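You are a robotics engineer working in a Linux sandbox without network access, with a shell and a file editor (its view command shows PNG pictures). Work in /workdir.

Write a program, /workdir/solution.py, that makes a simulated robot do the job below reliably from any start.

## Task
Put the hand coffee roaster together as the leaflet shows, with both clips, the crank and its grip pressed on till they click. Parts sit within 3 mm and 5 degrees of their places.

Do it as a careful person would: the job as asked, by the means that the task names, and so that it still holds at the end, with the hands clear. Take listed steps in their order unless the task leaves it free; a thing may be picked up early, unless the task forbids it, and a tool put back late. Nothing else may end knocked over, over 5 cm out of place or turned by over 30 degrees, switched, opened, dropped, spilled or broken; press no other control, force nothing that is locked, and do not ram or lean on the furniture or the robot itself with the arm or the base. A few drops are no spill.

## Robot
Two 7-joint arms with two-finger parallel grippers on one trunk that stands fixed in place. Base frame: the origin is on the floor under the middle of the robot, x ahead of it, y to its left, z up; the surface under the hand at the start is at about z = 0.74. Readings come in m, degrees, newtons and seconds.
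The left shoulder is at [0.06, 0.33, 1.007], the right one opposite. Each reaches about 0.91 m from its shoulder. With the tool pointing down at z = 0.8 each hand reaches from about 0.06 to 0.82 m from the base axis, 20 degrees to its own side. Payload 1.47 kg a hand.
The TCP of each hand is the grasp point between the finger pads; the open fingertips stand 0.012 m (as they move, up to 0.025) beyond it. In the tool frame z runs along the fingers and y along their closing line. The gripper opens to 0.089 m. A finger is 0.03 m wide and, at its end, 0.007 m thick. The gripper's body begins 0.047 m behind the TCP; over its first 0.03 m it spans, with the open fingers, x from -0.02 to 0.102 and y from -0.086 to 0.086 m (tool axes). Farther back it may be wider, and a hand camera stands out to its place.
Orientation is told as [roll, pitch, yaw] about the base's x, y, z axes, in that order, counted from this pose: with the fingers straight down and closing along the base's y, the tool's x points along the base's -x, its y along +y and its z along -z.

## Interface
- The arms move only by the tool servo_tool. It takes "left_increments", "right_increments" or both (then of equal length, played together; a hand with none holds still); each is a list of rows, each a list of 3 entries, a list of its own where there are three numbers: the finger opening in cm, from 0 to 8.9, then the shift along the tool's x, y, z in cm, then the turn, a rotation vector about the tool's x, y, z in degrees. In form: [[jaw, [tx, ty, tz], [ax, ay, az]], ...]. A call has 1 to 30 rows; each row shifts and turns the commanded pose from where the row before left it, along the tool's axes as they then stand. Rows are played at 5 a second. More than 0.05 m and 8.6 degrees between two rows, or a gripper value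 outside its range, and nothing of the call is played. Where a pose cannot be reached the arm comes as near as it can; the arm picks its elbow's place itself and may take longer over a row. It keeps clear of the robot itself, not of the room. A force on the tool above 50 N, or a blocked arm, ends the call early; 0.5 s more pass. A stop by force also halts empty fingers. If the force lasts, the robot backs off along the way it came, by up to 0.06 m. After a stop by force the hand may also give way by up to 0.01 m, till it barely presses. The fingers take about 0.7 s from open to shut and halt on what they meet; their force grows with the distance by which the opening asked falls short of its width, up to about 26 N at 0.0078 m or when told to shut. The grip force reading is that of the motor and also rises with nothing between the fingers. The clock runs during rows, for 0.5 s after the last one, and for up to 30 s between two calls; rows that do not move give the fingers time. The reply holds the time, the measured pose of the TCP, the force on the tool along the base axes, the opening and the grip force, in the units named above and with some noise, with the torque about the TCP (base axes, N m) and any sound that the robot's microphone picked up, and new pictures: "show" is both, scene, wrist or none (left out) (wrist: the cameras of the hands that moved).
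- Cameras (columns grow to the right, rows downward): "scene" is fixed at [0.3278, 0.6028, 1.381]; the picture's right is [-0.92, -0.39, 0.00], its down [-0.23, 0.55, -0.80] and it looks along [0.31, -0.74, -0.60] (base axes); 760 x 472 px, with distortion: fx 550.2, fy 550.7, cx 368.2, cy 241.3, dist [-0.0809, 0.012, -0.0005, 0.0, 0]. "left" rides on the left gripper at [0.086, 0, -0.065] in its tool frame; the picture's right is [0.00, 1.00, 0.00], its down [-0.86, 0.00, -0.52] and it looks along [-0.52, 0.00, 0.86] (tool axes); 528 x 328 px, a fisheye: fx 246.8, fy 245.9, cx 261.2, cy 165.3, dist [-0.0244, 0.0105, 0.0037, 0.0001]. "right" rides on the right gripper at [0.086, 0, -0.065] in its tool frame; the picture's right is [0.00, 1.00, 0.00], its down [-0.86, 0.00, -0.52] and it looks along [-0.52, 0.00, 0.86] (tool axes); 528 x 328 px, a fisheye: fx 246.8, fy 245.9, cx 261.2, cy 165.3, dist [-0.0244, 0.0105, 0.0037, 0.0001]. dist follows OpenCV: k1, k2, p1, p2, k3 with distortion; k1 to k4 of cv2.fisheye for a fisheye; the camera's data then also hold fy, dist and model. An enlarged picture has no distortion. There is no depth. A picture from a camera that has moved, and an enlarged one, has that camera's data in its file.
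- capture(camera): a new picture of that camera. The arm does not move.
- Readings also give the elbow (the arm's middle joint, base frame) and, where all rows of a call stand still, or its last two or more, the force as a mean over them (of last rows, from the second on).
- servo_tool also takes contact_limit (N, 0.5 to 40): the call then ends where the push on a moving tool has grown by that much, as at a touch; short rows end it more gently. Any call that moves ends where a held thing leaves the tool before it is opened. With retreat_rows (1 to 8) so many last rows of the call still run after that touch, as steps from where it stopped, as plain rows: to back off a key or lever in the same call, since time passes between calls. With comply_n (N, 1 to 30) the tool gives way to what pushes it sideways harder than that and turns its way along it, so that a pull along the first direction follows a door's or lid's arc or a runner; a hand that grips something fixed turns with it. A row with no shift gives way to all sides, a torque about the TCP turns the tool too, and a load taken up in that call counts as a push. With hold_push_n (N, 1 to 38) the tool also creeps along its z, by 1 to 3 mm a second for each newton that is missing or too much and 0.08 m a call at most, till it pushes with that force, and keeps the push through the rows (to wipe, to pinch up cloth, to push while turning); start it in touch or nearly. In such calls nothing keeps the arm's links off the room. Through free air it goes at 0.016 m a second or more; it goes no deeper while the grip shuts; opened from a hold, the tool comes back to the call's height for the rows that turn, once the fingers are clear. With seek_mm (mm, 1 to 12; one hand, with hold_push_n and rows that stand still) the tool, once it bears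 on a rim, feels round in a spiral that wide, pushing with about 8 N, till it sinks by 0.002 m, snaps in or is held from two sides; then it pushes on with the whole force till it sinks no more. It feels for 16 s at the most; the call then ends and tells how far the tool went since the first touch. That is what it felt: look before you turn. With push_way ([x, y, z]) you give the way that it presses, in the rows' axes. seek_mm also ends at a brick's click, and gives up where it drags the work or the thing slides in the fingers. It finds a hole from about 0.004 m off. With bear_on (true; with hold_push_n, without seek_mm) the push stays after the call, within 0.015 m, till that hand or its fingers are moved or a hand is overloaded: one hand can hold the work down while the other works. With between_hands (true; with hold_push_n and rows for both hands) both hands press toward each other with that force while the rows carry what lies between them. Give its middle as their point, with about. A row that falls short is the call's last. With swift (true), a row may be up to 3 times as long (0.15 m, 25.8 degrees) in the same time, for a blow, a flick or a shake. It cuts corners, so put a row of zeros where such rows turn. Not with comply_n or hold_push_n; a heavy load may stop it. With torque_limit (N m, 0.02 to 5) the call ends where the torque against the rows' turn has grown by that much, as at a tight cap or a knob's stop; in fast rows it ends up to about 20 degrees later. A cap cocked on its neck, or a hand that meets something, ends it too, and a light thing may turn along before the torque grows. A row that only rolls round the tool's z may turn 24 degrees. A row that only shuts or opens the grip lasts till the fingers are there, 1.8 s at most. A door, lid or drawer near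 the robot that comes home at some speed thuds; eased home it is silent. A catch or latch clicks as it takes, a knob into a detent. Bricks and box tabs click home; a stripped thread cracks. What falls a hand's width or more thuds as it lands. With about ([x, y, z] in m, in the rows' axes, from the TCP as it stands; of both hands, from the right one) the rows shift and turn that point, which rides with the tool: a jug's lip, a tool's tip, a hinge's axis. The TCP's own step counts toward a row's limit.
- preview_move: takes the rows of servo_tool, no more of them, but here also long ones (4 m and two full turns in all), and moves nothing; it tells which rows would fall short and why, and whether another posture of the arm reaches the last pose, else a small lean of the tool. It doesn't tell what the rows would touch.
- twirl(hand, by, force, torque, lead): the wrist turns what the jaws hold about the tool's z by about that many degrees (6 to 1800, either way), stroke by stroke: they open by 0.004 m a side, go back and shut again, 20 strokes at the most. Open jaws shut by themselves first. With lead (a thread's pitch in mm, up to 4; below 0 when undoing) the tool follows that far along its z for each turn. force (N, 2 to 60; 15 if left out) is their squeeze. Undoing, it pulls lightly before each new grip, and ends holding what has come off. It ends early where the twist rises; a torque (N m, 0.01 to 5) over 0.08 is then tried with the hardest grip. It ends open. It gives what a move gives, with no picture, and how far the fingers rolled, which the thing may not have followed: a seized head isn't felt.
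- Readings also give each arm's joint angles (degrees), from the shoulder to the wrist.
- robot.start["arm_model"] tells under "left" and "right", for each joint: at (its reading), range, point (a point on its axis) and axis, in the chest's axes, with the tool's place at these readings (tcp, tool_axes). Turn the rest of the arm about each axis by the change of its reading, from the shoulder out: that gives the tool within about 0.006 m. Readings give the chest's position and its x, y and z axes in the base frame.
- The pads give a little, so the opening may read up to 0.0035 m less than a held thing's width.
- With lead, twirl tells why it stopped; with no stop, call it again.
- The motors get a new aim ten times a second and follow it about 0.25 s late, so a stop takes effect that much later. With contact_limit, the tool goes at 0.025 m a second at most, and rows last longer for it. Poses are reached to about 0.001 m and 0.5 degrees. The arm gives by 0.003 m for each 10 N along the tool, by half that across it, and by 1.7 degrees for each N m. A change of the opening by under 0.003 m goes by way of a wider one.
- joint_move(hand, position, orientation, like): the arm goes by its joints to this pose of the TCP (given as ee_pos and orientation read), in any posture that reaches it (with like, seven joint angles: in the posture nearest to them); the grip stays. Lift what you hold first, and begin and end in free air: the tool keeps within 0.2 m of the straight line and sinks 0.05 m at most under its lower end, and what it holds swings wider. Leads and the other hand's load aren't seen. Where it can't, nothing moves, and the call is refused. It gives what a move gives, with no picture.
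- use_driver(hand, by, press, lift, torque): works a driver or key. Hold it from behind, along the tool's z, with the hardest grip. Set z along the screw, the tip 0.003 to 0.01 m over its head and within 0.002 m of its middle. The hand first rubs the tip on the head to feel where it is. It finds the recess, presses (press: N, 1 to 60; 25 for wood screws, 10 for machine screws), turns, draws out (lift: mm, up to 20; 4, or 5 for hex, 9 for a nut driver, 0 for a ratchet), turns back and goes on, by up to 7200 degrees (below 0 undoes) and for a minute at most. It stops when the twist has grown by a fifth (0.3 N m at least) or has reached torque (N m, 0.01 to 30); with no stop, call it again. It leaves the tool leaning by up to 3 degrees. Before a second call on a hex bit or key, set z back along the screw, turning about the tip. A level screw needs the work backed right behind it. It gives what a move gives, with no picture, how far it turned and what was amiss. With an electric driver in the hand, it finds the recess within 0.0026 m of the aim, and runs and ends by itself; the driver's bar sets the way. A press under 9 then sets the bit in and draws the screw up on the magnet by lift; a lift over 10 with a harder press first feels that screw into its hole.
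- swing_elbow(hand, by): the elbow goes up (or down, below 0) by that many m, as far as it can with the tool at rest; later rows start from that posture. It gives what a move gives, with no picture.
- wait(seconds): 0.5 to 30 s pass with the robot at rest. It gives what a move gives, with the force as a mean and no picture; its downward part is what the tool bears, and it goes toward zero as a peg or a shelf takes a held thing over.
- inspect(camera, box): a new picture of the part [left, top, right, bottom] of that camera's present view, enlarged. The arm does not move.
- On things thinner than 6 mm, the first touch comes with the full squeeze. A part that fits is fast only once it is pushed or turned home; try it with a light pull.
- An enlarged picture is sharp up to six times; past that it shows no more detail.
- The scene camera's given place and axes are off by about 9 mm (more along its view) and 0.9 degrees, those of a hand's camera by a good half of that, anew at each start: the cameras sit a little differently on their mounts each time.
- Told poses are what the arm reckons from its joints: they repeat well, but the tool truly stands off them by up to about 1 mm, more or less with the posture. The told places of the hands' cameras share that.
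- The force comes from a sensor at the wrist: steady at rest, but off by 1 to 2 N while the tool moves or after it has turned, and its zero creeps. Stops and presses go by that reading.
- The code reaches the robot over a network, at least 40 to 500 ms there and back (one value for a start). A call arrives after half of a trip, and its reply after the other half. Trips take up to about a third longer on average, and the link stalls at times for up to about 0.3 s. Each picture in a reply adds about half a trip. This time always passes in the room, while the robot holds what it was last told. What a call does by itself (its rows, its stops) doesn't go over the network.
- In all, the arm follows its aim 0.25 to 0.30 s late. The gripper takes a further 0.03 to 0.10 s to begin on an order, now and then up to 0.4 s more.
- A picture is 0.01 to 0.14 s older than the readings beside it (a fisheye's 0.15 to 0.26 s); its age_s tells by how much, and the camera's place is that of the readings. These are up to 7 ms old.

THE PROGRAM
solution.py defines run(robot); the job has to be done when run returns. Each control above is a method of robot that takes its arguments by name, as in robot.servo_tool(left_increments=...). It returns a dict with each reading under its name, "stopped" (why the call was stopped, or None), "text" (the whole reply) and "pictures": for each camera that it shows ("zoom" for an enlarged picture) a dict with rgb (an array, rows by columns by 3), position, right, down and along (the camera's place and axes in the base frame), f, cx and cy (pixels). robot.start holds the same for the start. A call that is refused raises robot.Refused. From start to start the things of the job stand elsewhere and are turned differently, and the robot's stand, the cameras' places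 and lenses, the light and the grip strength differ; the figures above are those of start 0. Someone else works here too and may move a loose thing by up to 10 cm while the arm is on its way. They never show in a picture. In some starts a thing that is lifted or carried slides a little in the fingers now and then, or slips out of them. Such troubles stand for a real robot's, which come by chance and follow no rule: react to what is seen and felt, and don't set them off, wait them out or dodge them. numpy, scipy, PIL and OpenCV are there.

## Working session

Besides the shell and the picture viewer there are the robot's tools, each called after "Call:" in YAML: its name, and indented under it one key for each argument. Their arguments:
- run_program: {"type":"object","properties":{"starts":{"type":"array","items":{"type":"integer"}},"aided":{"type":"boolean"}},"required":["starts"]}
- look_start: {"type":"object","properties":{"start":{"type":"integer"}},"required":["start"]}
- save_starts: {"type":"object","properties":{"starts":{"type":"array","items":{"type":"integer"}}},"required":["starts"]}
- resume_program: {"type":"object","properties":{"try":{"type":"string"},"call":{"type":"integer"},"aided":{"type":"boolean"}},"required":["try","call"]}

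Start 0 reads:
time_s: 0.0
left_ee_pos: [0.4455, 0.124, 1.03]
left_orientation: [0.0, 0.0, 0.0]
left_ft_force: [0.0, 0.0, 0.0]
left_ft_torque: [0.0, 0.0, 0.0]
left_finger_gap: 0.0887
left_finger_force: 0.0
left_joint angles: [40.8, -8.2, -11.9, 115.3, -1.8, 72.7, -150.5]
left_elbow: [0.074, 0.3318, 1.3041]
right_ee_pos: [0.6062, -0.2444, 0.982]
right_orientation: [0.0, -0.1, 0.0]
right_ft_force: [0.0, 0.0, 0.0]
right_ft_torque: [0.0, 0.0, 0.0]
right_finger_gap: 0.0887
right_finger_force: 0.0
right_joint angles: [-49.6, 45.1, 83.7, 92.0, -45.1, 84.1, -142.6]
right_elbow: [0.2369, -0.4571, 1.2099]
chest position: [0.0001, 0.0001, 1.007]
chest axes: [[1.0, 0.0004, 0.0], [-0.0004, 1.0, 0.0], [0.0, 0.0, 1.0]]
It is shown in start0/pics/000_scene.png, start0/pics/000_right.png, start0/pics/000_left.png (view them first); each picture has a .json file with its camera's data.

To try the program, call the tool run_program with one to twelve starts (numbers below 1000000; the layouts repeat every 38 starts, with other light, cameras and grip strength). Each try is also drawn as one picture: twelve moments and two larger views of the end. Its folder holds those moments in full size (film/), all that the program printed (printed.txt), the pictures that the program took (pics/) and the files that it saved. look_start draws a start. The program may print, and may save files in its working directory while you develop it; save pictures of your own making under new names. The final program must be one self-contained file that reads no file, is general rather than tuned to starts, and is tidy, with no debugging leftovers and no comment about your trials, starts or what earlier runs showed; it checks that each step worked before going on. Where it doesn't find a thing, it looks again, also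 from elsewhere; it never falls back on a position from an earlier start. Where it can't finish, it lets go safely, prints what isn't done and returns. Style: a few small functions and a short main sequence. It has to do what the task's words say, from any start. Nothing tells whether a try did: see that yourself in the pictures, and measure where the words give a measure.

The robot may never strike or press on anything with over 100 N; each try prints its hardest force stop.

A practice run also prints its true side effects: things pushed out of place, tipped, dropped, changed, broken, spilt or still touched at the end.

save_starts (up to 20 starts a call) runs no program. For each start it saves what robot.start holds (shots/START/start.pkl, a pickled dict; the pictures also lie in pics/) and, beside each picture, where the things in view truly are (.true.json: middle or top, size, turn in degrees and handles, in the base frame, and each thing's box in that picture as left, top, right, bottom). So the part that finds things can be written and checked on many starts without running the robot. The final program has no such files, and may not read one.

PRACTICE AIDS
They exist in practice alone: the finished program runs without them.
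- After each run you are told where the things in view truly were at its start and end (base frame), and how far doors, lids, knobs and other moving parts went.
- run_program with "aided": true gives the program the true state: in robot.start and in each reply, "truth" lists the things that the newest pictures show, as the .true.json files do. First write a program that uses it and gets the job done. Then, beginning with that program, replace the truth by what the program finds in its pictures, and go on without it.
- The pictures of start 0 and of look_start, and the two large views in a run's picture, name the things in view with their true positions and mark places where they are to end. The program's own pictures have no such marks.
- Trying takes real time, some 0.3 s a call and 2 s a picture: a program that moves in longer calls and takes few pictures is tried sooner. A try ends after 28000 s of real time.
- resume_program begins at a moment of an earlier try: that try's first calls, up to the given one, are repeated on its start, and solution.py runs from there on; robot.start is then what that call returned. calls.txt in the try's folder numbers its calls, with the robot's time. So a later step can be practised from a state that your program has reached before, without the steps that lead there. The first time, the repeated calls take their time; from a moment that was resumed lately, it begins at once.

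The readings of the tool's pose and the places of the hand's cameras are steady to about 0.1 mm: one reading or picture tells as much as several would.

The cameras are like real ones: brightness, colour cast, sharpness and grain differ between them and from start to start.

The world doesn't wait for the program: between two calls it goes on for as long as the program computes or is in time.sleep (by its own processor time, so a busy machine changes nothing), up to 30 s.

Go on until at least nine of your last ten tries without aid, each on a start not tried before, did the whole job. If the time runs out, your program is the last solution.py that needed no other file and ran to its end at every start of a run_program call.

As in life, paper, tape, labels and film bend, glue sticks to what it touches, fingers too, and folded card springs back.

```bash
cd /workdir; ls -laR . | head -50; cat start0/pics/*.json; nproc; free -g
```

```text
.:
total 16
drwxr-xr-x  4 agent agent 4096 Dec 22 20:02 .
drwxr-xr-x 22 root  root  4096 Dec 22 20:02 ..
drwxr-xr-x  2 agent agent 4096 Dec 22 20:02 pics
drwxr-xr-x  3 agent agent 4096 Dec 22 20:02 start0

./pics:
total 8
drwxr-xr-x 2 agent agent 4096 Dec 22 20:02 .
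drwxr-xr-x 4 agent agent 4096 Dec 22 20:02 ..

./start0:
total 12
drwxr-xr-x 3 agent agent 4096 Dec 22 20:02 .
drwxr-xr-x 4 agent agent 4096 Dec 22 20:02 ..
drwxr-xr-x 2 agent agent 4096 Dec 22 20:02 pics

./start0/pics:
total 1104
drwxr-xr-x 2 agent agent   4096 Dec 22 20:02 .
drwxr-xr-x 3 agent agent   4096 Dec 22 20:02 ..
-rw-r--r-- 1 agent agent    271 Jan  1  1970 000_left.json
-rw-r--r-- 1 agent agent 278889 Jan  1  1970 000_left.png
-rw-r--r-- 1 agent agent    273 Jan  1  1970 000_right.json
-rw-r--r-- 1 agent agent 282584 Jan  1  1970 000_right.png
-rw-r--r-- 1 agent agent    273 Jan  1  1970 000_scene.json
-rw-r--r-- 1 agent agent 541132 Jan  1  1970 000_scene.png
{"position": [0.3598, 0.1247, 1.0959], "right": [-0.0017, 1.0, 0.0007], "down": [0.8562, 0.0012, 0.5166], "along": [0.5166, 0.0014, -0.8562], "f": 246.8, "cx": 261.2, "cy": 165.3, "fy": 245.9, "dist": [-0.0244, 0.0105, 0.0037, 0.0001], "model": "fisheye", "age_s": 0.172}{"position": [0.5201, -0.2447, 1.0468], "right": [-0.0027, 1.0, -0.0001], "down": [0.8559, 0.0025, 0.5171], "along": [0.5171, 0.0013, -0.8559], "f": 246.8, "cx": 261.2, "cy": 165.3, "fy": 245.9, "dist": [-0.0244, 0.0105, 0.0037, 0.0001], "model": "fisheye", "age_s": 0.231}{"position": [0.3278, 0.6028, 1.381], "right": [-0.9204, -0.3909, 0.0], "down": [-0.2344, 0.5519, -0.8002], "along": [0.3128, -0.7366, -0.5997], "f": 550.2, "cx": 368.2, "cy": 241.3, "fy": 550.7, "dist": [-0.0809, 0.012, -0.0005, 0.0, 0], "model": "radial", "age_s": 0.096}2
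               total        used        free      shared  buff/cache   available
Mem:               3           0           3           0           0           3
Swap:              0           0           0
```

View /workdir/start0/pics/000_scene.png

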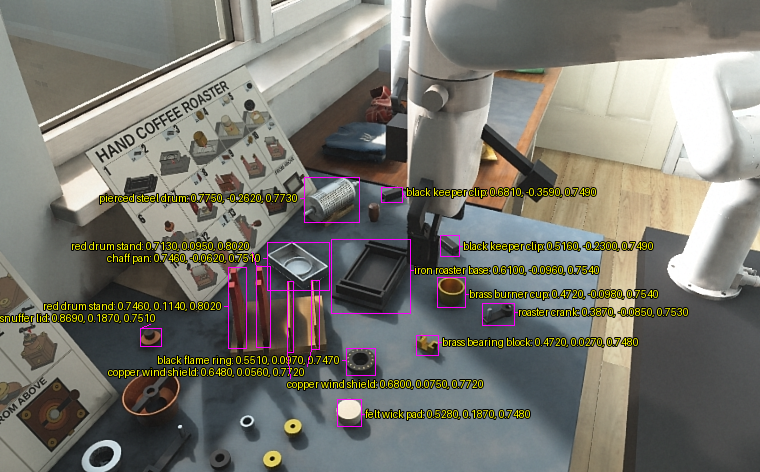

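View /workdir/start0/pics/000_right.png

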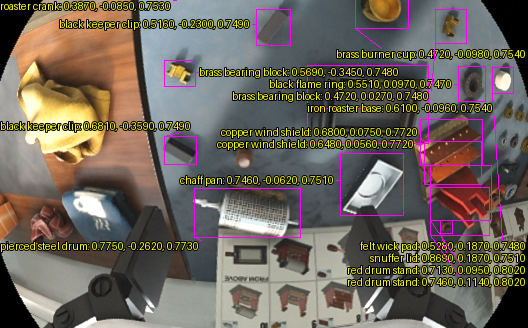

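View /workdir/start0/pics/000_left.png

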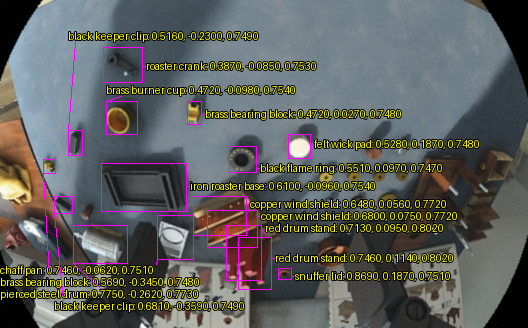

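Call:
save_starts:
  starts: [0,1,2,3,4,5,6,7,8,9,10,11,12,13,14,15,16,17,18,19]

```text
shots/0: start.pkl, pics/000_scene.true.json, pics/000_right.true.json, pics/000_left.true.json
shots/1: start.pkl, pics/000_scene.true.json, pics/000_right.true.json, pics/000_left.true.json
shots/2: start.pkl, pics/000_scene.true.json, pics/000_right.true.json, pics/000_left.true.json
shots/3: start.pkl, pics/000_scene.true.json, pics/000_right.true.json, pics/000_left.true.json
shots/4: start.pkl, pics/000_scene.true.json, pics/000_right.true.json, pics/000_left.true.json
shots/5: start.pkl, pics/000_scene.true.json, pics/000_right.true.json, pics/000_left.true.json
shots/6: start.pkl, pics/000_scene.true.json, pics/000_right.true.json, pics/000_left.true.json
shots/7: start.pkl, pics/000_scene.true.json, pics/000_right.true.json, pics/000_left.true.json
shots/8: start.pkl, pics/000_scene.true.json, pics/000_right.true.json, pics/000_left.true.json
shots/9: start.pkl, pics/000_scene.true.json, pics/000_right.true.json, pics/000_left.true.json
shots/10: start.pkl, pics/000_scene.true.json, pics/000_right.true.json, pics/000_left.true.json
shots/11: start.pkl, pics/000_scene.true.json, pics/000_right.true.json, pics/000_left.true.json
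shots/12: start.pkl, pics/000_scene.true.json, pics/000_right.true.json, pics/000_left.true.json
shots/13: start.pkl, pics/000_scene.true.json, pics/000_right.true.json, pics/000_left.true.json
shots/14: start.pkl, pics/000_scene.true.json, pics/000_right.true.json, pics/000_left.true.json
shots/15: start.pkl, pics/000_scene.true.json, pics/000_right.true.json, pics/000_left.true.json
shots/16: start.pkl, pics/000_scene.true.json, pics/000_right.true.json, pics/000_left.true.json
shots/17: start.pkl, pics/000_scene.true.json, pics/000_right.true.json, pics/000_left.true.json
shots/18: start.pkl, pics/000_scene.true.json, pics/000_right.true.json, pics/000_left.true.json
shots/19: start.pkl, pics/000_scene.true.json, pics/000_right.true.json, pics/000_left.true.json
```

Call:
look_start:
  start: 1

```text
time_s: 0.0
left_ee_pos: [0.3687, 0.1325, 1.0743]
left_orientation: [0.0, 0.0, 0.1]
left_ft_force: [0.0, 0.0, 0.0]
left_ft_torque: [0.0, 0.0, 0.0]
left_finger_gap: 0.0888
left_finger_force: 0.2
left_joint angles: [61.1, -24.0, -22.7, 120.7, -9.1, 81.7, -138.4]
left_elbow: [0.041, 0.406, 1.2938]
right_ee_pos: [0.4314, -0.1671, 1.0245]
right_orientation: [0.0, 0.0, 0.1]
right_ft_force: [0.0, 0.0, 0.0]
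right_ft_torque: [0.0, 0.0, 0.0]
right_finger_gap: 0.0888
right_finger_force: 0.0
right_joint angles: [82.7, -23.8, -50.2, 121.5, -18.7, 75.0, -140.1]
right_elbow: [0.089, -0.422, 1.2891]
chest position: [0.0, 0.0, 1.007]
chest axes: [[1.0, 0.0004, 0.0], [-0.0004, 1.0, 0.0], [0.0, 0.0, 1.0]]
pictures: runs/002_start1/pics/000_scene.png, runs/002_start1/pics/000_right.png, runs/002_start1/pics/000_left.png
```

```bash
cd /workdir; ls -R shots/0 runs; cat shots/0/pics/000_scene.true.json; python3 -c "
import pickle
s=pickle.load(open('shots/0/start.pkl','rb'))
for k,v in s.items():
    if k!='pictures': print(k,v)
for k,v in s['pictures'].items(): print(k,{a:(b if a!='rgb' else b.shape) for a,b in v.items()})
"; python3 -V; pip list 2>/dev/null; which gcc g++ cc clang
```

```text
runs:
002_start1

runs/002_start1:
pics

runs/002_start1/pics:
000_left.json
000_left.png
000_right.json
000_right.png
000_scene.json
000_scene.png

shots/0:
pics
start.pkl

shots/0/pics:
000_left.json
000_left.png
000_left.true.json
000_right.json
000_right.png
000_right.true.json
000_scene.json
000_scene.png
000_scene.true.json
{"time_s": 0.0, "things": [{"name": "iron roaster base", "centre": [0.61, -0.096, 0.754], "size": [0.16, 0.094, 0.028], "yaw": 91.0, "tilt": 0, "foot_top_z": [0.74, 0.768], "box": [331, 239, 410, 313]}, {"name": "chaff pan", "centre": [0.746, -0.062, 0.751], "size": [0.103, 0.058, 0.022], "yaw": -22.0, "tilt": 0, "foot_top_z": [0.74, 0.762], "box": [267, 242, 329, 290]}, {"name": "brass burner cup", "centre": [0.472, -0.098, 0.754], "size": [0.044, 0.044, 0.028], "yaw": -12.0, "tilt": 0, "foot_top_z": [0.74, 0.768], "box": [437, 277, 465, 307]}, {"name": "felt wick pad", "centre": [0.528, 0.187, 0.748], "size": [0.033, 0.033, 0.017], "yaw": 85.0, "tilt": 0, "foot_top_z":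 [0.74, 0.757], "box": [337, 399, 361, 426]}, {"name": "black flame ring", "centre": [0.551, 0.097, 0.747], "size": [0.044, 0.044, 0.014], "yaw": 18.0, "tilt": 0, "foot_top_z": [0.74, 0.754], "box": [346, 348, 375, 375]}, {"name": "snuffer lid", "centre": [0.869, 0.187, 0.751], "size": [0.03, 0.03, 0.022], "yaw": 18.0, "tilt": 0, "foot_top_z": [0.74, 0.762], "box": [140, 328, 161, 346]}, {"name": "copper wind shield", "centre": [0.648, 0.056, 0.772], "size": [0.104, 0.003, 0.052], "yaw": -59.0, "tilt": 0, "foot_top_z": [0.746, 0.798], "box": [311, 280, 319, 349]}, {"name": "red drum stand", "centre": [0.713, 0.095, 0.802], "size": [0.072, 0.008, 0.112], "yaw": -59.0, "tilt": 0, "foot_top_z": [0.746, 0.858], "box": [256, 266, 270, 347]}, {"name": "brass bearing block", "centre": [0.569, -0.345, 0.748], "size": [0.03, 0.015, 0.016], "yaw": -121.0, "tilt": 0, "foot_top_z": [0.74, 0.756]}, {"name": "copper wind shield", "centre": [0.68, 0.075, 0.772], "size": [0.104, 0.003, 0.052], "yaw": -59.0, "tilt": 0, "foot_top_z": [0.746, 0.798], "box": [287, 281, 293, 352]}, {"name": "red drum stand", "centre": [0.746, 0.114, 0.802], "size": [0.072, 0.008, 0.112], "yaw": -59.0, "tilt": 0, "foot_top_z": [0.746, 0.858], "box": [228, 267, 246, 348]}, {"name": "brass bearing block", "centre": [0.472, 0.027, 0.748], "size": [0.03, 0.015, 0.016], "yaw": 167.0, "tilt": 0, "foot_top_z": [0.74, 0.756], "box": [416, 335, 438, 355]}, {"name": "pierced steel drum", "centre": [0.775, -0.262, 0.773], "size": [0.056, 0.056, 0.165], "yaw": 164.0, "tilt": 90, "foot_top_z": [0.742, 0.804], "box": [304, 177, 359, 222]}, {"name": "black keeper clip", "centre": [0.516, -0.23, 0.749], "size": [0.044, 0.016, 0.018], "yaw": -34.0, "tilt": 0, "foot_top_z": [0.74, 0.758], "box": [440, 235, 459, 256]}, {"name":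 "black keeper clip", "centre": [0.681, -0.359, 0.749], "size": [0.044, 0.016, 0.018], "yaw": 55.0, "tilt": 0, "foot_top_z": [0.74, 0.758], "box": [381, 187, 402, 202]}, {"name": "roaster crank", "centre": [0.387, -0.085, 0.753], "size": [0.056, 0.02, 0.026], "yaw": 52.0, "tilt": 0, "foot_top_z": [0.74, 0.766], "box": [482, 303, 514, 325]}]}stopped None
text time_s: 0.0
left_ee_pos: [0.4455, 0.124, 1.03]
left_orientation: [0.0, 0.0, 0.0]
left_ft_force: [0.0, 0.0, 0.0]
left_ft_torque: [0.0, 0.0, 0.0]
left_finger_gap: 0.0887
left_finger_force: 0.0
left_joint angles: [40.8, -8.2, -11.9, 115.3, -1.8, 72.7, -150.5]
left_elbow: [0.074, 0.3318, 1.3041]
right_ee_pos: [0.6062, -0.2444, 0.982]
right_orientation: [0.0, -0.1, 0.0]
right_ft_force: [0.0, 0.0, 0.0]
right_ft_torque: [0.0, 0.0, 0.0]
right_finger_gap: 0.0887
right_finger_force: 0.0
right_joint angles: [-49.6, 45.1, 83.7, 92.0, -45.1, 84.1, -142.6]
right_elbow: [0.2369, -0.4571, 1.2099]
chest position: [0.0001, 0.0001, 1.007]
chest axes: [[1.0, 0.0004, 0.0], [-0.0004, 1.0, 0.0], [0.0, 0.0, 1.0]]
time_s 0.0
left_ee_pos [0.4455, 0.124, 1.03]
left_orientation [0.0, 0.0, 0.0]
left_ft_force [0.0, 0.0, 0.0]
left_ft_torque [0.0, 0.0, 0.0]
left_finger_gap 0.0887
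left_finger_force 0.0
left_joint angles [40.8, -8.2, -11.9, 115.3, -1.8, 72.7, -150.5]
left_elbow [0.074, 0.3318, 1.3041]
right_ee_pos [0.6062, -0.2444, 0.982]
right_orientation [0.0, -0.1, 0.0]
right_ft_force [0.0, 0.0, 0.0]
right_ft_torque [0.0, 0.0, 0.0]
right_finger_gap 0.0887
right_finger_force 0.0
right_joint angles [-49.6, 45.1, 83.7, 92.0, -45.1, 84.1, -142.6]
right_elbow [0.2369, -0.4571, 1.2099]
chest position [0.0001, 0.0001, 1.007]
chest axes [[1.0, 0.0004, 0.0], [-0.0004, 1.0, 0.0], [0.0, 0.0, 1.0]]
arm_model {'left': {'at': [40.8, -8.18, -11.86, 115.26, -1.78, 72.75, -150.46], 'range': [[-175.0, 175.0], [-116.0, 118.0], [-175.0, 175.0], [-3.0, 181.0], [-175.0, 175.0], [-95.0, 178.0], [-175.0, 175.0]], 'point': [[0.06, 0.33, 0.0], [0.06, 0.33, 0.0], [0.0285, 0.3572, 0.29], [0.074, 0.3322, 0.2973], [0.3796, 0.1614, 0.2698], [0.3796, 0.1614, 0.2698], [0.4457, 0.1239, 0.1728]], 'axis': [[0.0, 0.0, -1.0], [0.6535, 0.757, 0.0], [0.1077, -0.0929, -0.9898], [0.4856, 0.8737, -0.0292], [-0.8305, 0.4715, 0.2964], [0.4938, 0.8696, 0.0004], [-0.0004, -0.0003, 1.0]], 'slides': [False, False, False, False, False, False, False], 'tcp': [0.4458, 0.1239, 0.023], 'tool_axes': [[-1.0, 0.0008, -0.0004], [0.0008, 1.0, 0.0003], [0.0004, 0.0003, -1.0]]}, 'right': {'at': [-49.57, 45.12, 83.66, 92.0, -45.13, 84.06, -142.63], 'range': [[-175.0, 175.0], [-116.0, 118.0], [-175.0, 175.0], [-3.0, 181.0], [-175.0, 175.0], [-95.0, 178.0], [-175.0, 175.0]], 'point': [[0.06, -0.33, 0.0], [0.06, -0.33, 0.0], [0.1946, -0.488, 0.2067], [0.237, -0.4573, 0.2026], [0.5456, -0.2908, 0.2219], [0.5456, -0.2908, 0.2219], [0.6061, -0.2447, 0.1249]], 'axis': [[0.0, 0.0, 1.0], [0.7612, 0.6485, 0.0], [0.4595, -0.5394, 0.7056], [-0.3707, 0.6054, 0.7043], [0.7906, 0.6037, -0.1028], [-0.6069, 0.7947, -0.0009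], [0.0011, -0.0003, -1.0]], 'slides': [False, False, False, False, False, False, False], 'tcp': [0.6062, -0.2447, -0.0249], 'tool_axes': [[-1.0, -0.0001, -0.0011], [-0.0001, 1.0, -0.0003], [0.0011, -0.0003, -1.0]]}}
scene {'position': array([0.3278, 0.6028, 1.381 ]), 'right': array([-0.9204, -0.3909,  0.    ]), 'down': array([-0.2344,  0.5519, -0.8002]), 'along': array([ 0.3128, -0.7366, -0.5997]), 'f': 550.2, 'cx': 368.2, 'cy': 241.3, 'fy': 550.7, 'dist': array([-0.0809,  0.012 , -0.0005,  0.    ,  0.    ]), 'model': 'radial', 'age_s': 0.096, 'rgb': (472, 760, 3)}
right {'position': array([ 0.5201, -0.2447,  1.0468]), 'right': array([-2.7e-03,  1.0e+00, -1.0e-04]), 'down': array([0.8559, 0.0025, 0.5171]), 'along': array([ 0.5171,  0.0013, -0.8559]), 'f': 246.8, 'cx': 261.2, 'cy': 165.3, 'fy': 245.9, 'dist': array([-0.0244,  0.0105,  0.0037,  0.0001]), 'model': 'fisheye', 'age_s': 0.231, 'rgb': (328, 528, 3)}
left {'position': array([0.3598, 0.1247, 1.0959]), 'right': array([-1.7e-03,  1.0e+00,  7.0e-04]), 'down': array([0.8562, 0.0012, 0.5166]), 'along': array([ 0.5166,  0.0014, -0.8562]), 'f': 246.8, 'cx': 261.2, 'cy': 165.3, 'fy': 245.9, 'dist': array([-0.0244,  0.0105,  0.0037,  0.0001]), 'model': 'fisheye', 'age_s': 0.172, 'rgb': (328, 528, 3)}
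Python 3.13.15which: no gcc in (/usr/local/sbin:/usr/local/bin:/usr/sbin:/usr/bin:/sbin:/bin)
which: no g++ in (/usr/local/sbin:/usr/local/bin:/usr/sbin:/usr/bin:/sbin:/bin)
which: no cc in (/usr/local/sbin:/usr/local/bin:/usr/sbin:/usr/bin:/sbin:/bin)
which: no clang in (/usr/local/sbin:/usr/local/bin:/usr/sbin:/usr/bin:/sbin:/bin)
```

View /workdir/runs/002_start1/pics/000_scene.png

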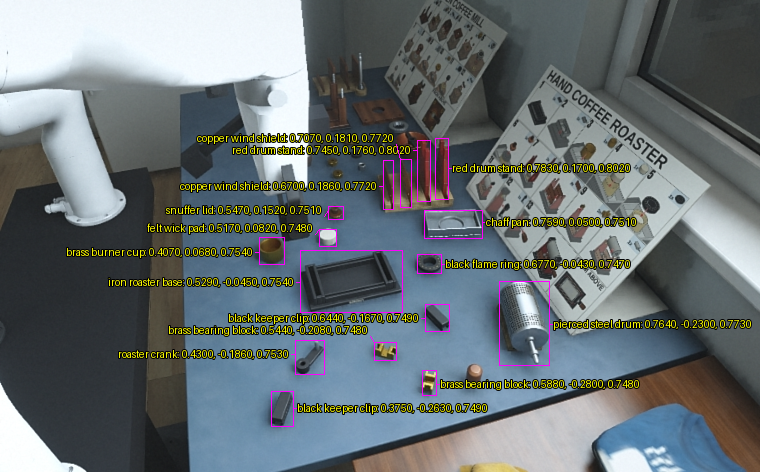

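```bash
cd /workdir; python3 -c "
import numpy, scipy, cv2, PIL; print(numpy.__version__, scipy.__version__, cv2.__version__, PIL.__version__)
"; python3 -c "import torch" ; python3 -c "import matplotlib"; python3 -c "import numba"; python3 -c "import sklearn"; lscpu | head -30
cat > mont.py <<'E'
import sys,cv2,numpy as np
def mont(files,out,cols,w=None):
    ims=[cv2.imread(f) if isinstance(f,str) else f for f in files]
    if w: ims=[cv2.resize(i,(w,int(i.shape[0]*w/i.shape[1])),interpolation=cv2.INTER_AREA if w<i.shape[1] else cv2.INTER_CUBIC) for i in ims]
    H=max(i.shape[0] for i in ims);W=max(i.shape[1] for i in ims)
    rows=(len(ims)+cols-1)//cols
    o=np.zeros((rows*H,cols*W,3),np.uint8)
    for k,i in enumerate(ims):
        o[k//cols*H:k//cols*H+i.shape[0],k%cols*W:k%cols*W+i.shape[1]]=i
    cv2.imwrite(out,o)
if __name__=='__main__':
    mont(sys.argv[4:],sys.argv[1],int(sys.argv[2]),int(sys.argv[3]) or None)
E
mkdir -p v; python3 mont.py v/a.png 3 600 shots/{2,3,4,5,6,7,8,9,10}/pics/000_scene.png
cat > solution.py <<'E'
def run(robot):
    r=robot.inspect(camera='scene',box=[460,55,720,310])
    print(r['text'])
    print({k:(v if k!='rgb' else v.shape) for k,v in r['pictures']['zoom'].items()})
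    r=robot.inspect(camera='scene',box=[500,65,640,170])
    r=robot.inspect(camera='scene',box=[580,120,720,230])
    r=robot.inspect(camera='scene',box=[460,130,600,240])
    r=robot.inspect(camera='scene',box=[520,200,660,310])
    r=robot.inspect(camera='scene',box=[290,230,420,320])
    r=robot.inspect(camera='scene',box=[370,130,500,245])
    print(r['text'])
    print({k:(v if k!='rgb' else v.shape) for k,v in r['pictures']['zoom'].items()})
E
```

```text
2.3.5 1.16.1 4.12.0 12.3.0Traceback (most recent call last):
  File "<string>", line 1, in <module>
    import torch
ModuleNotFoundError: No module named 'torch'
Traceback (most recent call last):
  File "<string>", line 1, in <module>
    import matplotlib
ModuleNotFoundError: No module named 'matplotlib'
Traceback (most recent call last):
  File "<string>", line 1, in <module>
    import numba
ModuleNotFoundError: No module named 'numba'
Traceback (most recent call last):
  File "<string>", line 1, in <module>
    import sklearn
ModuleNotFoundError: No module named 'sklearn'
bash: lscpu: command not found
```

Call:
run_program:
  starts: [1]
  aided: true

```text
start 1: the program ran to its end; ended at 1 s after 7 calls; force stops 0; side effects: none; picture: runs/003_start1/film.png
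truly, at the start (base frame, m): iron roaster base middle [0.529, -0.045, 0.754], turned 0.0 degrees; chaff pan middle [0.759, 0.05, 0.751], turned 167.0 degrees; brass burner cup middle [0.407, 0.068, 0.754], turned 133.0 degrees; felt wick pad middle [0.517, 0.082, 0.748], turned -169.0 degrees; black flame ring middle [0.677, -0.043, 0.747], turned -107.0 degrees; snuffer lid middle [0.547, 0.152, 0.751], turned 155.0 degrees; copper wind shield middle [0.67, 0.186, 0.772], turned -98.0 degrees; red drum stand middle [0.745, 0.176, 0.802], turned -98.0 degrees; brass bearing block middle [0.588, -0.28, 0.748], turned -121.0 degrees; copper wind shield middle [0.707, 0.181, 0.772], turned -98.0 degrees; red drum stand middle [0.783, 0.17, 0.802], turned -98.0 degrees; brass bearing block middle [0.544, -0.208, 0.748], turned 144.0 degrees; pierced steel drum middle [0.764, -0.23, 0.773], turned 165.0 degrees; black keeper clip middle [0.375, -0.263, 0.749], turned -117.0 degrees; black keeper clip middle [0.644, -0.167, 0.749], turned -72.0 degrees; roaster crank middle [0.43, -0.186, 0.753], turned 43.0 degrees
truly, at the end (base frame, m): iron roaster base middle [0.529, -0.045, 0.754], turned 0.0 degrees; chaff pan middle [0.759, 0.05, 0.751], turned 167.0 degrees; brass burner cup middle [0.407, 0.068, 0.754], turned 133.0 degrees; felt wick pad middle [0.517, 0.082, 0.748], turned -169.0 degrees; black flame ring middle [0.677, -0.043, 0.747], turned -107.0 degrees; snuffer lid middle [0.547, 0.152, 0.751], turned 155.0 degrees; copper wind shield middle [0.67, 0.186, 0.772], turned -98.0 degrees; red drum stand middle [0.745, 0.176, 0.802], turned -98.0 degrees; brass bearing block middle [0.588, -0.28, 0.748], turned -121.0 degrees; copper wind shield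 middle [0.707, 0.181, 0.772], turned -98.0 degrees; red drum stand middle [0.783, 0.17, 0.802], turned -98.0 degrees; brass bearing block middle [0.544, -0.208, 0.748], turned 144.0 degrees; pierced steel drum middle [0.764, -0.23, 0.773], turned 165.0 degrees; black keeper clip middle [0.375, -0.263, 0.749], turned -117.0 degrees; black keeper clip middle [0.644, -0.167, 0.749], turned -72.0 degrees; roaster crank middle [0.43, -0.186, 0.753], turned 43.0 degrees
1.78 times; it has an f, cx and cy of its own
{'position': array([ 0.3891, -0.6946,  1.4239]), 'right': array([ 0.963 , -0.2696,  0.    ]), 'down': array([-0.1753, -0.6262, -0.7597]), 'along': array([ 0.2048,  0.7315, -0.6503]), 'f': 947.9, 'cx': 12.8, 'cy': 345.7, 'age_s': 0.099, 'rgb': (473, 760, 3)}
4.08 times; it has an f, cx and cy of its own
{'position': array([ 0.3891, -0.6946,  1.4239]), 'right': array([ 0.963 , -0.2696,  0.    ]), 'down': array([-0.1753, -0.6262, -0.7597]), 'along': array([ 0.2048,  0.7315, -0.6503]), 'f': 2177.1, 'cx': 105.0, 'cy': 457.3, 'age_s': 0.094, 'rgb': (473, 760, 3)}
```

View /workdir/v/a.png

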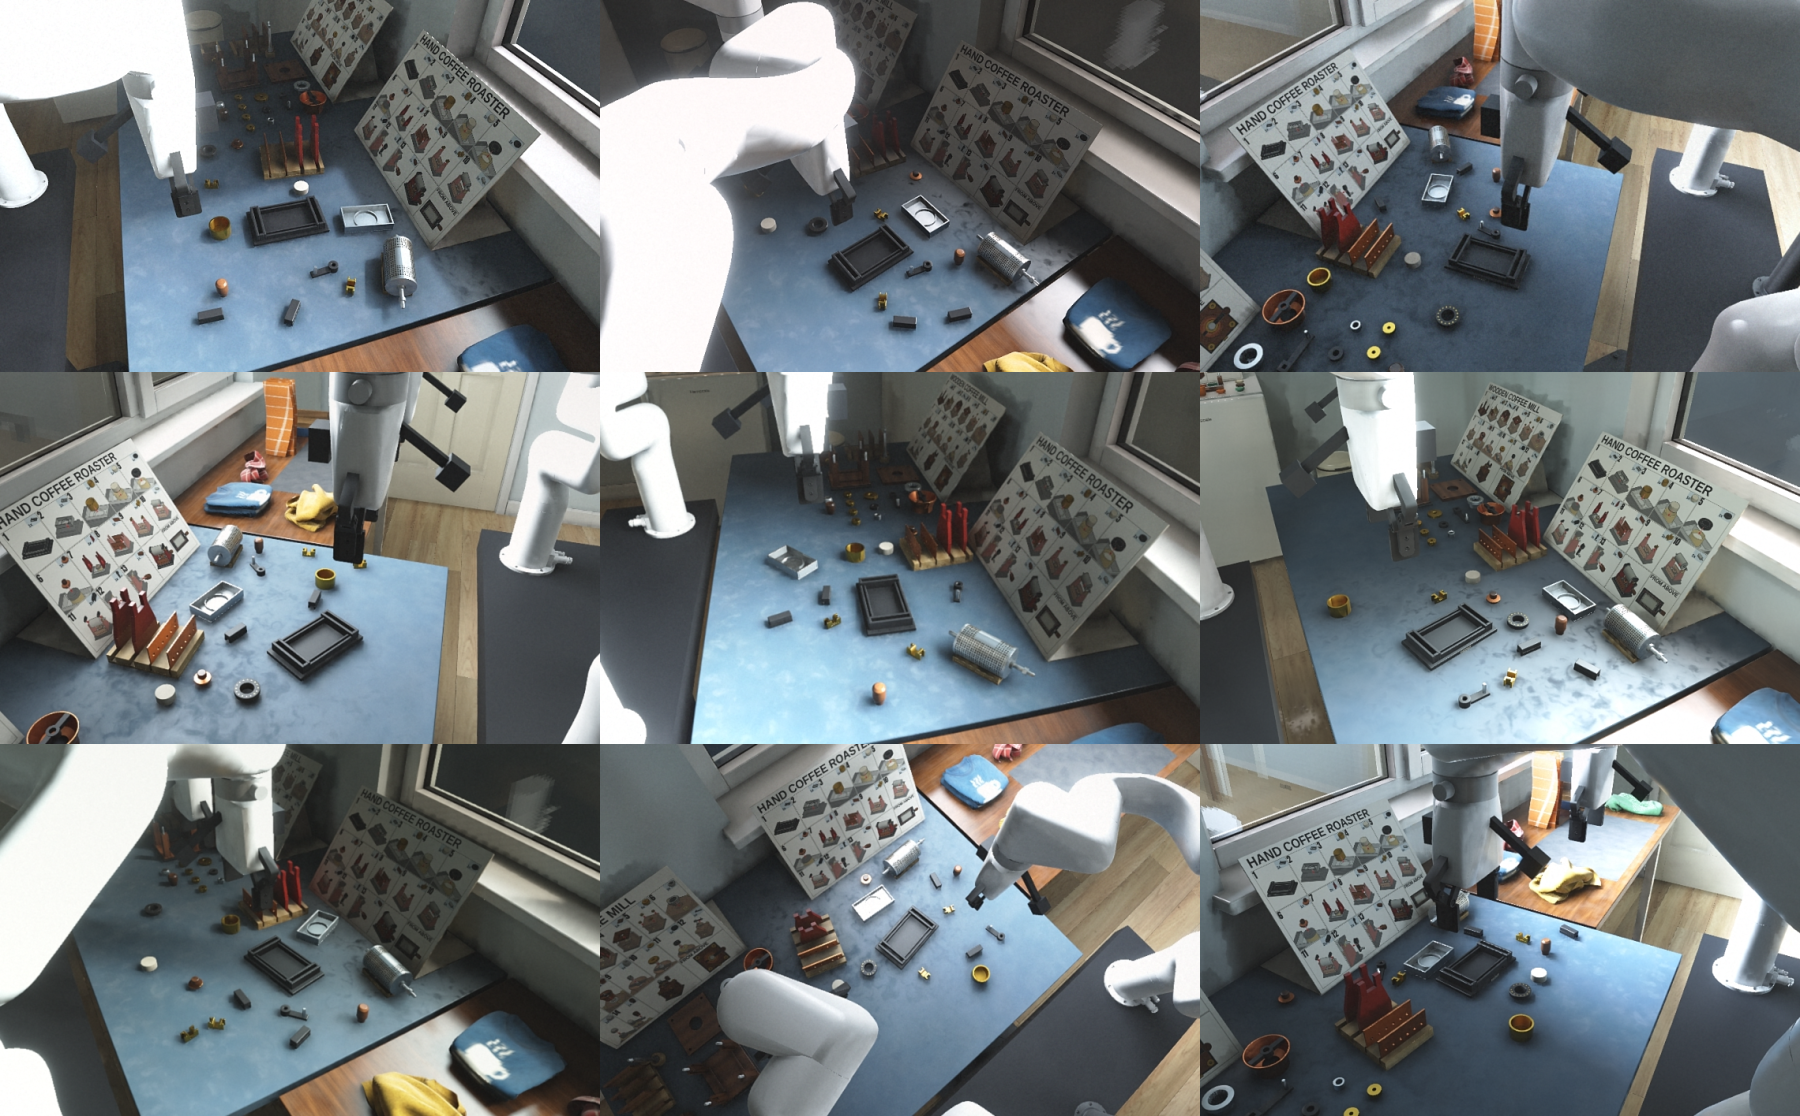

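```bash
cd /workdir; ls runs/003_start1 runs/003_start1/pics; cat runs/003_start1/calls.txt; python3 mont.py v/a.png 2 0 runs/003_start1/pics/00{2,3,4,5,6,7}_zoom.png
```

```text
runs/003_start1:
calls.txt
film
film.png
pics
printed.txt
solution.py

runs/003_start1/pics:
000_left.json
000_left.png
000_right.json
000_right.png
000_scene.json
000_scene.png
001_zoom.json
001_zoom.png
002_zoom.json
002_zoom.png
003_zoom.json
003_zoom.png
004_zoom.json
004_zoom.png
005_zoom.json
005_zoom.png
006_zoom.json
006_zoom.png
007_zoom.json
007_zoom.png
1 0.1 s inspect
2 0.2 s inspect
3 0.3 s inspect
4 0.4 s inspect
5 0.5 s inspect
6 0.6 s inspect
7 0.7 s inspect
```

View /workdir/v/a.png

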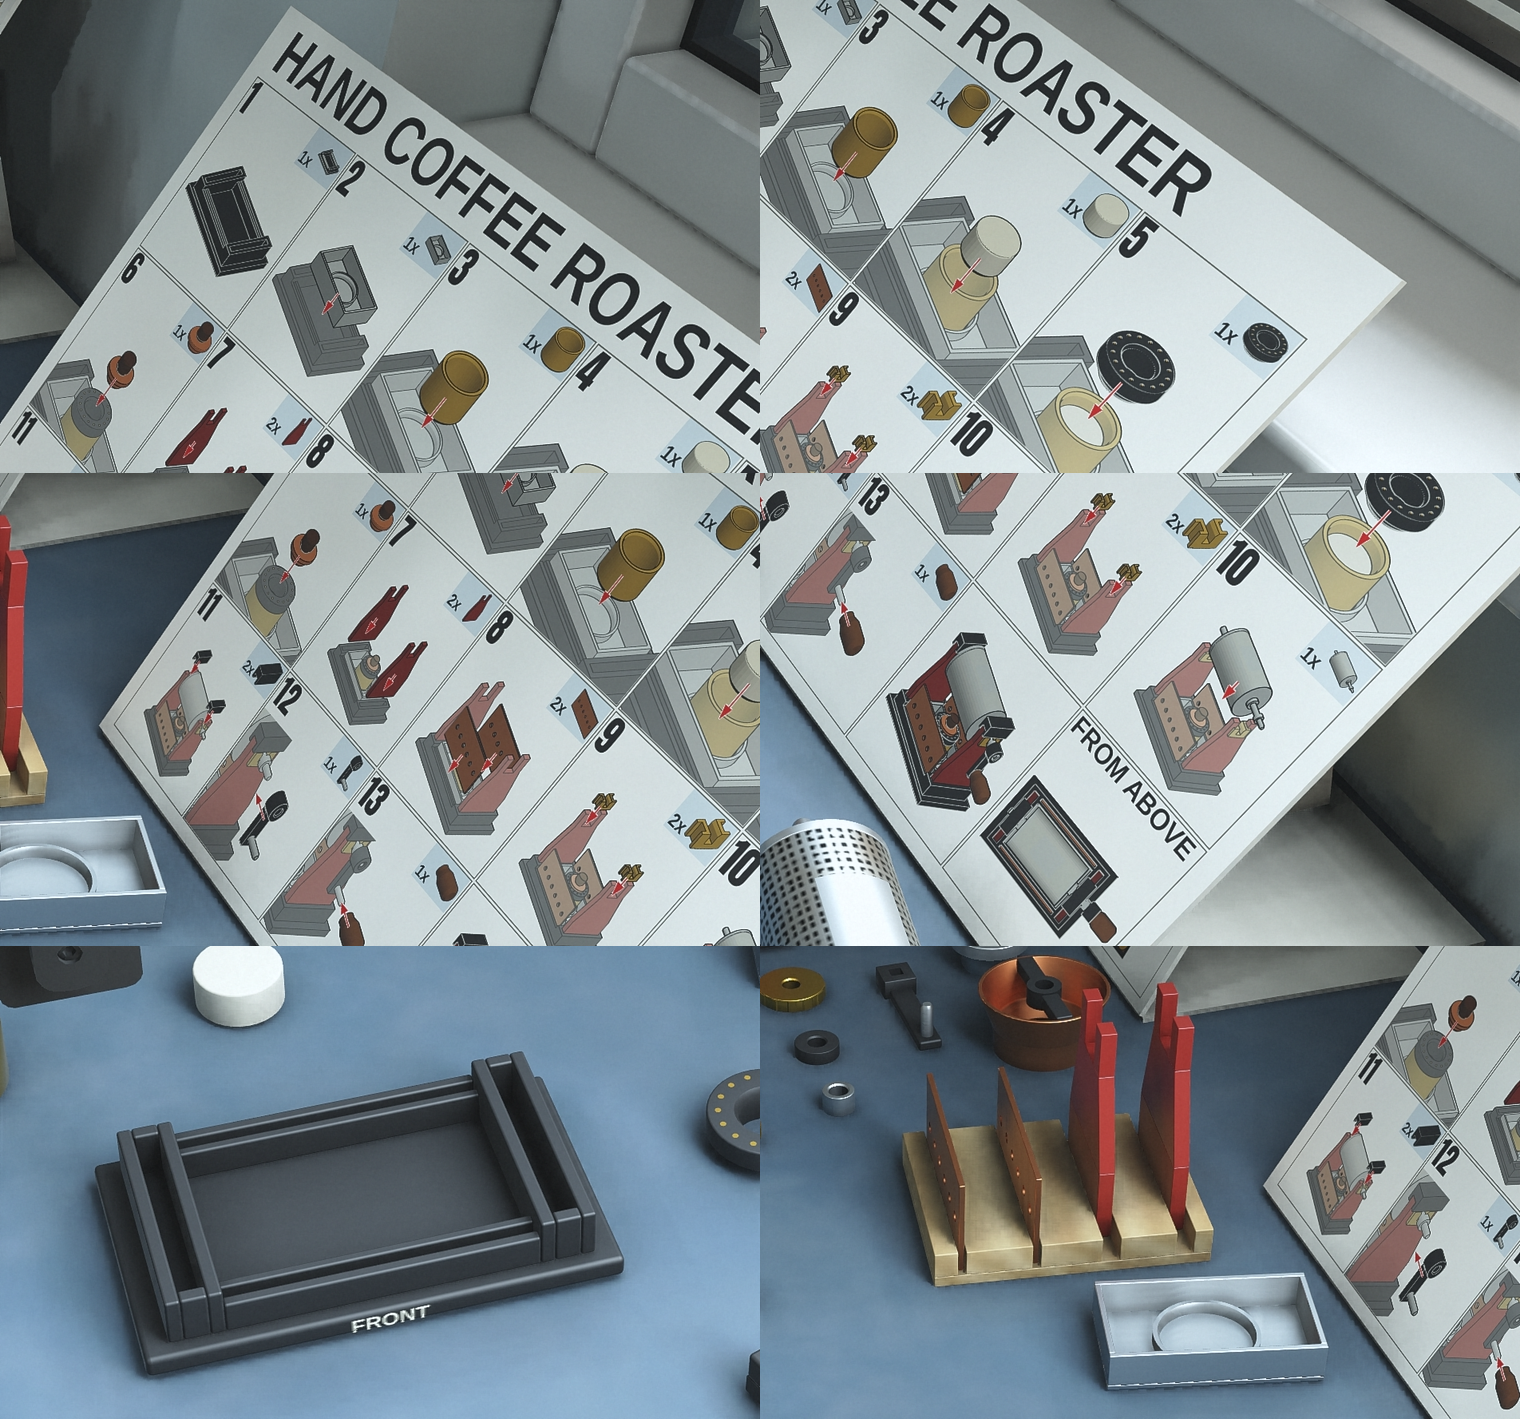

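```bash
cd /workdir; cat > solution.py <<'E'
def run(robot):
    def z(u,v,w=126):
        h=w*472/760
        return robot.inspect(camera='scene',box=[int(u-w/2),int(v-h/2),int(u+w/2),int(v+h/2)])
    for u,v in [(505,215),(535,235),(560,265),(590,300),(580,220),(620,245),(540,180),(430,370),(310,375),(440,320),(525,340),(330,230),(430,245)]:
        r=z(u,v)
    print(r['text'])
    r=z(430,382,60)
    print(r['text'])
    print(robot.start['truth'])
E
python3 - <<'E'
import json,glob
for s in range(20):
    T={}
    for c in ['scene','left','right']:
        for t in json.load(open(f'/workdir/shots/{s}/pics/000_{c}.true.json'))['things']:
            T[(t['name'],tuple(t['centre']))]=t
    print(s,' | '.join(f"{k[0].split()[-1] if 'drum stand' in k[0] or 'steel' not in k[0] else 'drum'} {k[1][0]:.2f},{k[1][1]:.2f},{t['yaw']:.0f}" for k,t in T.items()))
E
```

```text
0 base 0.61,-0.10,91 | pan 0.75,-0.06,-22 | cup 0.47,-0.10,-12 | pad 0.53,0.19,85 | ring 0.55,0.10,18 | lid 0.87,0.19,18 | shield 0.65,0.06,-59 | stand 0.71,0.10,-59 | block 0.57,-0.34,-121 | shield 0.68,0.07,-59 | stand 0.75,0.11,-59 | block 0.47,0.03,167 | drum 0.78,-0.26,164 | clip 0.52,-0.23,-34 | clip 0.68,-0.36,55 | crank 0.39,-0.09,52
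1 base 0.53,-0.04,0 | pan 0.76,0.05,167 | cup 0.41,0.07,133 | pad 0.52,0.08,-169 | ring 0.68,-0.04,-107 | lid 0.55,0.15,155 | shield 0.67,0.19,-98 | stand 0.74,0.18,-98 | block 0.59,-0.28,-121 | shield 0.71,0.18,-98 | stand 0.78,0.17,-98 | block 0.54,-0.21,144 | drum 0.76,-0.23,165 | clip 0.38,-0.26,-117 | clip 0.64,-0.17,-72 | crank 0.43,-0.19,43
2 base 0.63,0.04,177 | pan 0.79,-0.01,-12 | cup 0.49,0.06,-175 | pad 0.69,0.13,79 | ring 0.51,0.32,36 | lid 0.59,0.33,86 | shield 0.64,0.24,-98 | stand 0.72,0.23,-98 | block 0.50,0.20,-19 | shield 0.68,0.23,-98 | stand 0.76,0.22,-98 | block 0.70,-0.15,-119 | drum 0.79,-0.16,158 | clip 0.58,-0.17,53 | clip 0.44,-0.14,-3 | crank 0.67,-0.10,-176
3 base 0.50,0.01,-177 | pan 0.66,0.03,-88 | cup 0.37,0.34,-169 | pad 0.35,0.21,-124 | ring 0.45,0.15,125 | lid 0.72,0.15,171 | shield 0.62,0.29,-98 | stand 0.70,0.28,-98 | block 0.46,-0.10,52 | shield 0.66,0.28,-98 | stand 0.74,0.27,-98 | block 0.58,0.09,-73 | drum 0.71,-0.18,-175 | clip 0.56,-0.21,-22 | clip 0.47,-0.16,-41 | crank 0.56,-0.08,169
4 base 0.47,0.12,-180 | pan 0.67,-0.04,-77 | cup 0.77,0.30,-111 | pad 0.62,0.18,84 | ring 0.50,0.28,-103 | lid 0.51,-0.02,32 | shield 0.69,0.19,-90 | stand 0.76,0.19,-90 | block 0.58,0.01,-28 | shield 0.73,0.19,-90 | stand 0.80,0.19,-90 | block 0.52,-0.20,174 | drum 0.75,-0.21,-149 | clip 0.78,0.05,140 | clip 0.64,-0.15,67 | crank 0.50,0.04,-13
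5 base 0.47,0.10,60 | pan 0.69,0.04,74 | cup 0.50,-0.10,50 | pad 0.67,0.30,3 | ring 0.54,0.24,-115 | lid 0.63,0.24,4 | shield 0.69,0.20,-88 | stand 0.76,0.20,-88 | block 0.44,-0.19,-158 | shield 0.72,0.20,-88 | stand 0.80,0.20,-88 | block 0.57,-0.20,-171 | drum 0.76,-0.14,-174 | clip 0.62,0.12,65 | clip 0.50,-0.03,89 | crank 0.66,-0.10,-43
6 base 0.54,-0.10,-91 | pan 0.36,0.08,129 | cup 0.51,0.09,148 | pad 0.58,0.10,9 | ring 0.80,0.18,-87 | lid 0.66,0.16,-161 | shield 0.64,0.06,-86 | stand 0.71,0.07,-86 | block 0.57,-0.24,129 | shield 0.68,0.07,-86 | stand 0.75,0.07,-86 | block 0.43,-0.13,25 | drum 0.68,-0.29,-141 | clip 0.33,-0.10,-164 | clip 0.43,-0.05,-100 | crank 0.70,-0.09,-113
7 base 0.49,0.00,15 | pan 0.75,-0.01,-84 | cup 0.32,0.17,165 | pad 0.61,0.15,14 | ring 0.62,-0.02,-54 | lid 0.62,0.07,-136 | shield 0.69,0.22,-87 | stand 0.76,0.22,-87 | block 0.52,0.12,12 | shield 0.72,0.22,-87 | stand 0.80,0.22,-87 | block 0.54,-0.14,-137 | drum 0.79,-0.17,180 | clip 0.61,-0.09,-176 | clip 0.67,-0.19,-65 | crank 0.47,-0.15,6
8 base 0.57,-0.04,-78 | pan 0.71,0.04,28 | cup 0.53,0.15,-123 | pad 0.32,0.11,13 | ring 0.39,0.31,111 | lid 0.38,0.00,-176 | shield 0.60,0.17,-90 | stand 0.67,0.17,-90 | block 0.32,-0.12,-164 | shield 0.64,0.17,-90 | stand 0.71,0.17,-90 | block 0.38,-0.12,142 | drum 0.73,-0.19,177 | clip 0.49,-0.23,22 | clip 0.45,-0.09,93 | crank 0.52,-0.17,-49
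9 base 0.54,0.04,-80 | pan 0.67,0.05,87 | cup 0.34,-0.04,108 | pad 0.55,0.26,64 | ring 0.54,0.17,64 | lid 0.74,0.02,133 | shield 0.62,0.25,-107 | stand 0.69,0.23,-107 | block 0.52,-0.10,68 | shield 0.65,0.24,-107 | stand 0.72,0.22,-107 | block 0.43,0.07,6 | drum 0.72,-0.10,-176 | clip 0.61,-0.13,-15 | clip 0.39,-0.07,81 | crank 0.39,-0.15,10
10 base 0.56,-0.07,-96 | pan 0.66,-0.04,-91 | cup 0.40,0.05,-112 | pad 0.44,-0.11,-173 | ring 0.45,-0.04,-15 | lid 0.84,0.21,-153 | shield 0.56,0.19,-100 | stand 0.63,0.17,-100 | block 0.68,0.05,95 | shield 0.59,0.18,-100 | stand 0.67,0.17,-100 | block 0.53,-0.22,177 | drum 0.73,-0.22,180 | clip 0.64,-0.18,-178 | clip 0.45,-0.29,164 | crank 0.73,0.04,124
11 base 0.57,0.04,-89 | pan 0.67,0.05,-89 | cup 0.46,0.23,-109 | pad 0.31,0.16,-6 | ring 0.45,0.34,94 | lid 0.47,-0.04,-103 | shield 0.63,0.26,-92 | stand 0.71,0.26,-92 | block 0.55,0.17,138 | shield 0.67,0.26,-92 | stand 0.74,0.26,-92 | block 0.41,0.13,-36 | drum 0.70,-0.16,-153 | clip 0.76,0.05,-101 | clip 0.58,-0.20,-170 | crank 0.58,-0.11,90
12 base 0.58,-0.01,-4 | pan 0.71,0.04,95 | cup 0.39,0.25,-63 | pad 0.69,0.33,101 | ring 0.58,0.10,45 | lid 0.48,0.29,109 | shield 0.66,0.19,-86 | stand 0.73,0.20,-86 | block 0.57,0.19,95 | shield 0.69,0.20,-86 | stand 0.77,0.20,-86 | block 0.69,-0.15,164 | drum 0.78,-0.14,-173 | clip 0.60,-0.25,-162 | clip 0.44,-0.02,170 | crank 0.47,-0.19,71
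13 base 0.39,0.05,52 | pan 0.58,-0.01,-30 | cup 0.61,0.12,136 | pad 0.53,0.29,-147 | ring 0.38,0.19,-66 | lid 0.50,0.23,23 | shield 0.63,0.25,-88 | stand 0.71,0.25,-88 | block 0.46,-0.10,72 | shield 0.67,0.25,-88 | stand 0.75,0.25,-88 | block 0.39,-0.12,86 | drum 0.62,-0.17,178 | clip 0.47,-0.21,155 | clip 0.77,-0.21,49 | crank 0.69,0.10,68
14 base 0.55,-0.01,-95 | pan 0.63,-0.27,99 | cup 0.39,0.10,56 | pad 0.65,0.03,-101 | ring 0.45,-0.11,3 | lid 0.49,0.15,42 | shield 0.58,0.18,-102 | stand 0.65,0.17,-102 | block 0.40,-0.01,70 | shield 0.61,0.18,-102 | stand 0.69,0.16,-102 | block 0.38,-0.23,14 | drum 0.73,-0.24,-179 | clip 0.43,-0.19,-177 | clip 0.49,-0.19,-112 | crank 0.68,-0.12,177
15 base 0.54,-0.22,-93 | pan 0.60,-0.05,-84 | cup 0.49,0.16,130 | pad 0.71,-0.12,55 | ring 0.36,0.01,-7 | lid 0.52,0.08,-102 | shield 0.62,0.10,-85 | stand 0.70,0.11,-85 | block 0.65,-0.26,175 | shield 0.66,0.10,-85 | stand 0.74,0.11,-85 | block 0.41,-0.21,-74 | drum 0.74,-0.29,177 | clip 0.60,-0.35,-96 | clip 0.66,-0.19,-172 | crank 0.45,-0.31,-31
16 base 0.49,-0.02,-78 | pan 0.66,-0.06,-161 | cup 0.62,0.10,101 | pad 0.47,0.11,-35 | ring 0.38,0.24,-71 | lid 0.50,0.18,160 | shield 0.62,0.20,-79 | stand 0.69,0.21,-79 | block 0.61,-0.25,170 | shield 0.66,0.21,-79 | stand 0.73,0.22,-79 | block 0.37,-0.07,92 | drum 0.73,-0.23,158 | clip 0.73,0.08,166 | clip 0.43,-0.20,-172 | crank 0.76,-0.07,-79
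17 base 0.59,-0.15,87 | pan 0.72,-0.09,-80 | cup 0.49,0.10,-40 | pad 0.65,0.19,-110 | ring 0.41,-0.03,-2 | lid 0.56,0.13,-143 | shield 0.64,0.09,-90 | stand 0.71,0.09,-90 | block 0.50,-0.22,-82 | shield 0.68,0.09,-90 | stand 0.75,0.09,-90 | block 0.71,-0.18,128 | drum 0.71,-0.33,-176 | clip 0.45,-0.14,13 | clip 0.59,0.04,74 | crank 0.55,-0.30,-72
18 base 0.60,0.04,-88 | pan 0.72,0.10,104 | cup 0.55,0.26,124 | pad 0.49,0.16,-75 | ring 0.55,-0.11,87 | lid 0.68,-0.08,-102 | shield 0.68,0.27,-102 | stand 0.75,0.25,-102 | block 0.50,0.01,73 | shield 0.71,0.26,-102 | stand 0.79,0.25,-102 | block 0.46,-0.03,-65 | drum 0.78,-0.11,178 | clip 0.51,0.07,-11 | clip 0.66,-0.20,53 | crank 0.60,-0.13,-84
19 base 0.54,-0.07,-78 | pan 0.70,-0.03,22 | cup 0.55,-0.21,-6 | pad 0.42,-0.03,152 | ring 0.43,-0.13,54 | lid 0.36,0.05,-21 | shield 0.55,0.15,-124 | stand 0.61,0.11,-124 | block 0.56,-0.34,-7 | shield 0.58,0.13,-124 | stand 0.64,0.09,-124 | block 0.41,-0.08,178 | drum 0.74,-0.27,178 | clip 0.72,-0.14,-78 | clip 0.44,-0.23,-15 | crank 0.65,-0.32,25
```

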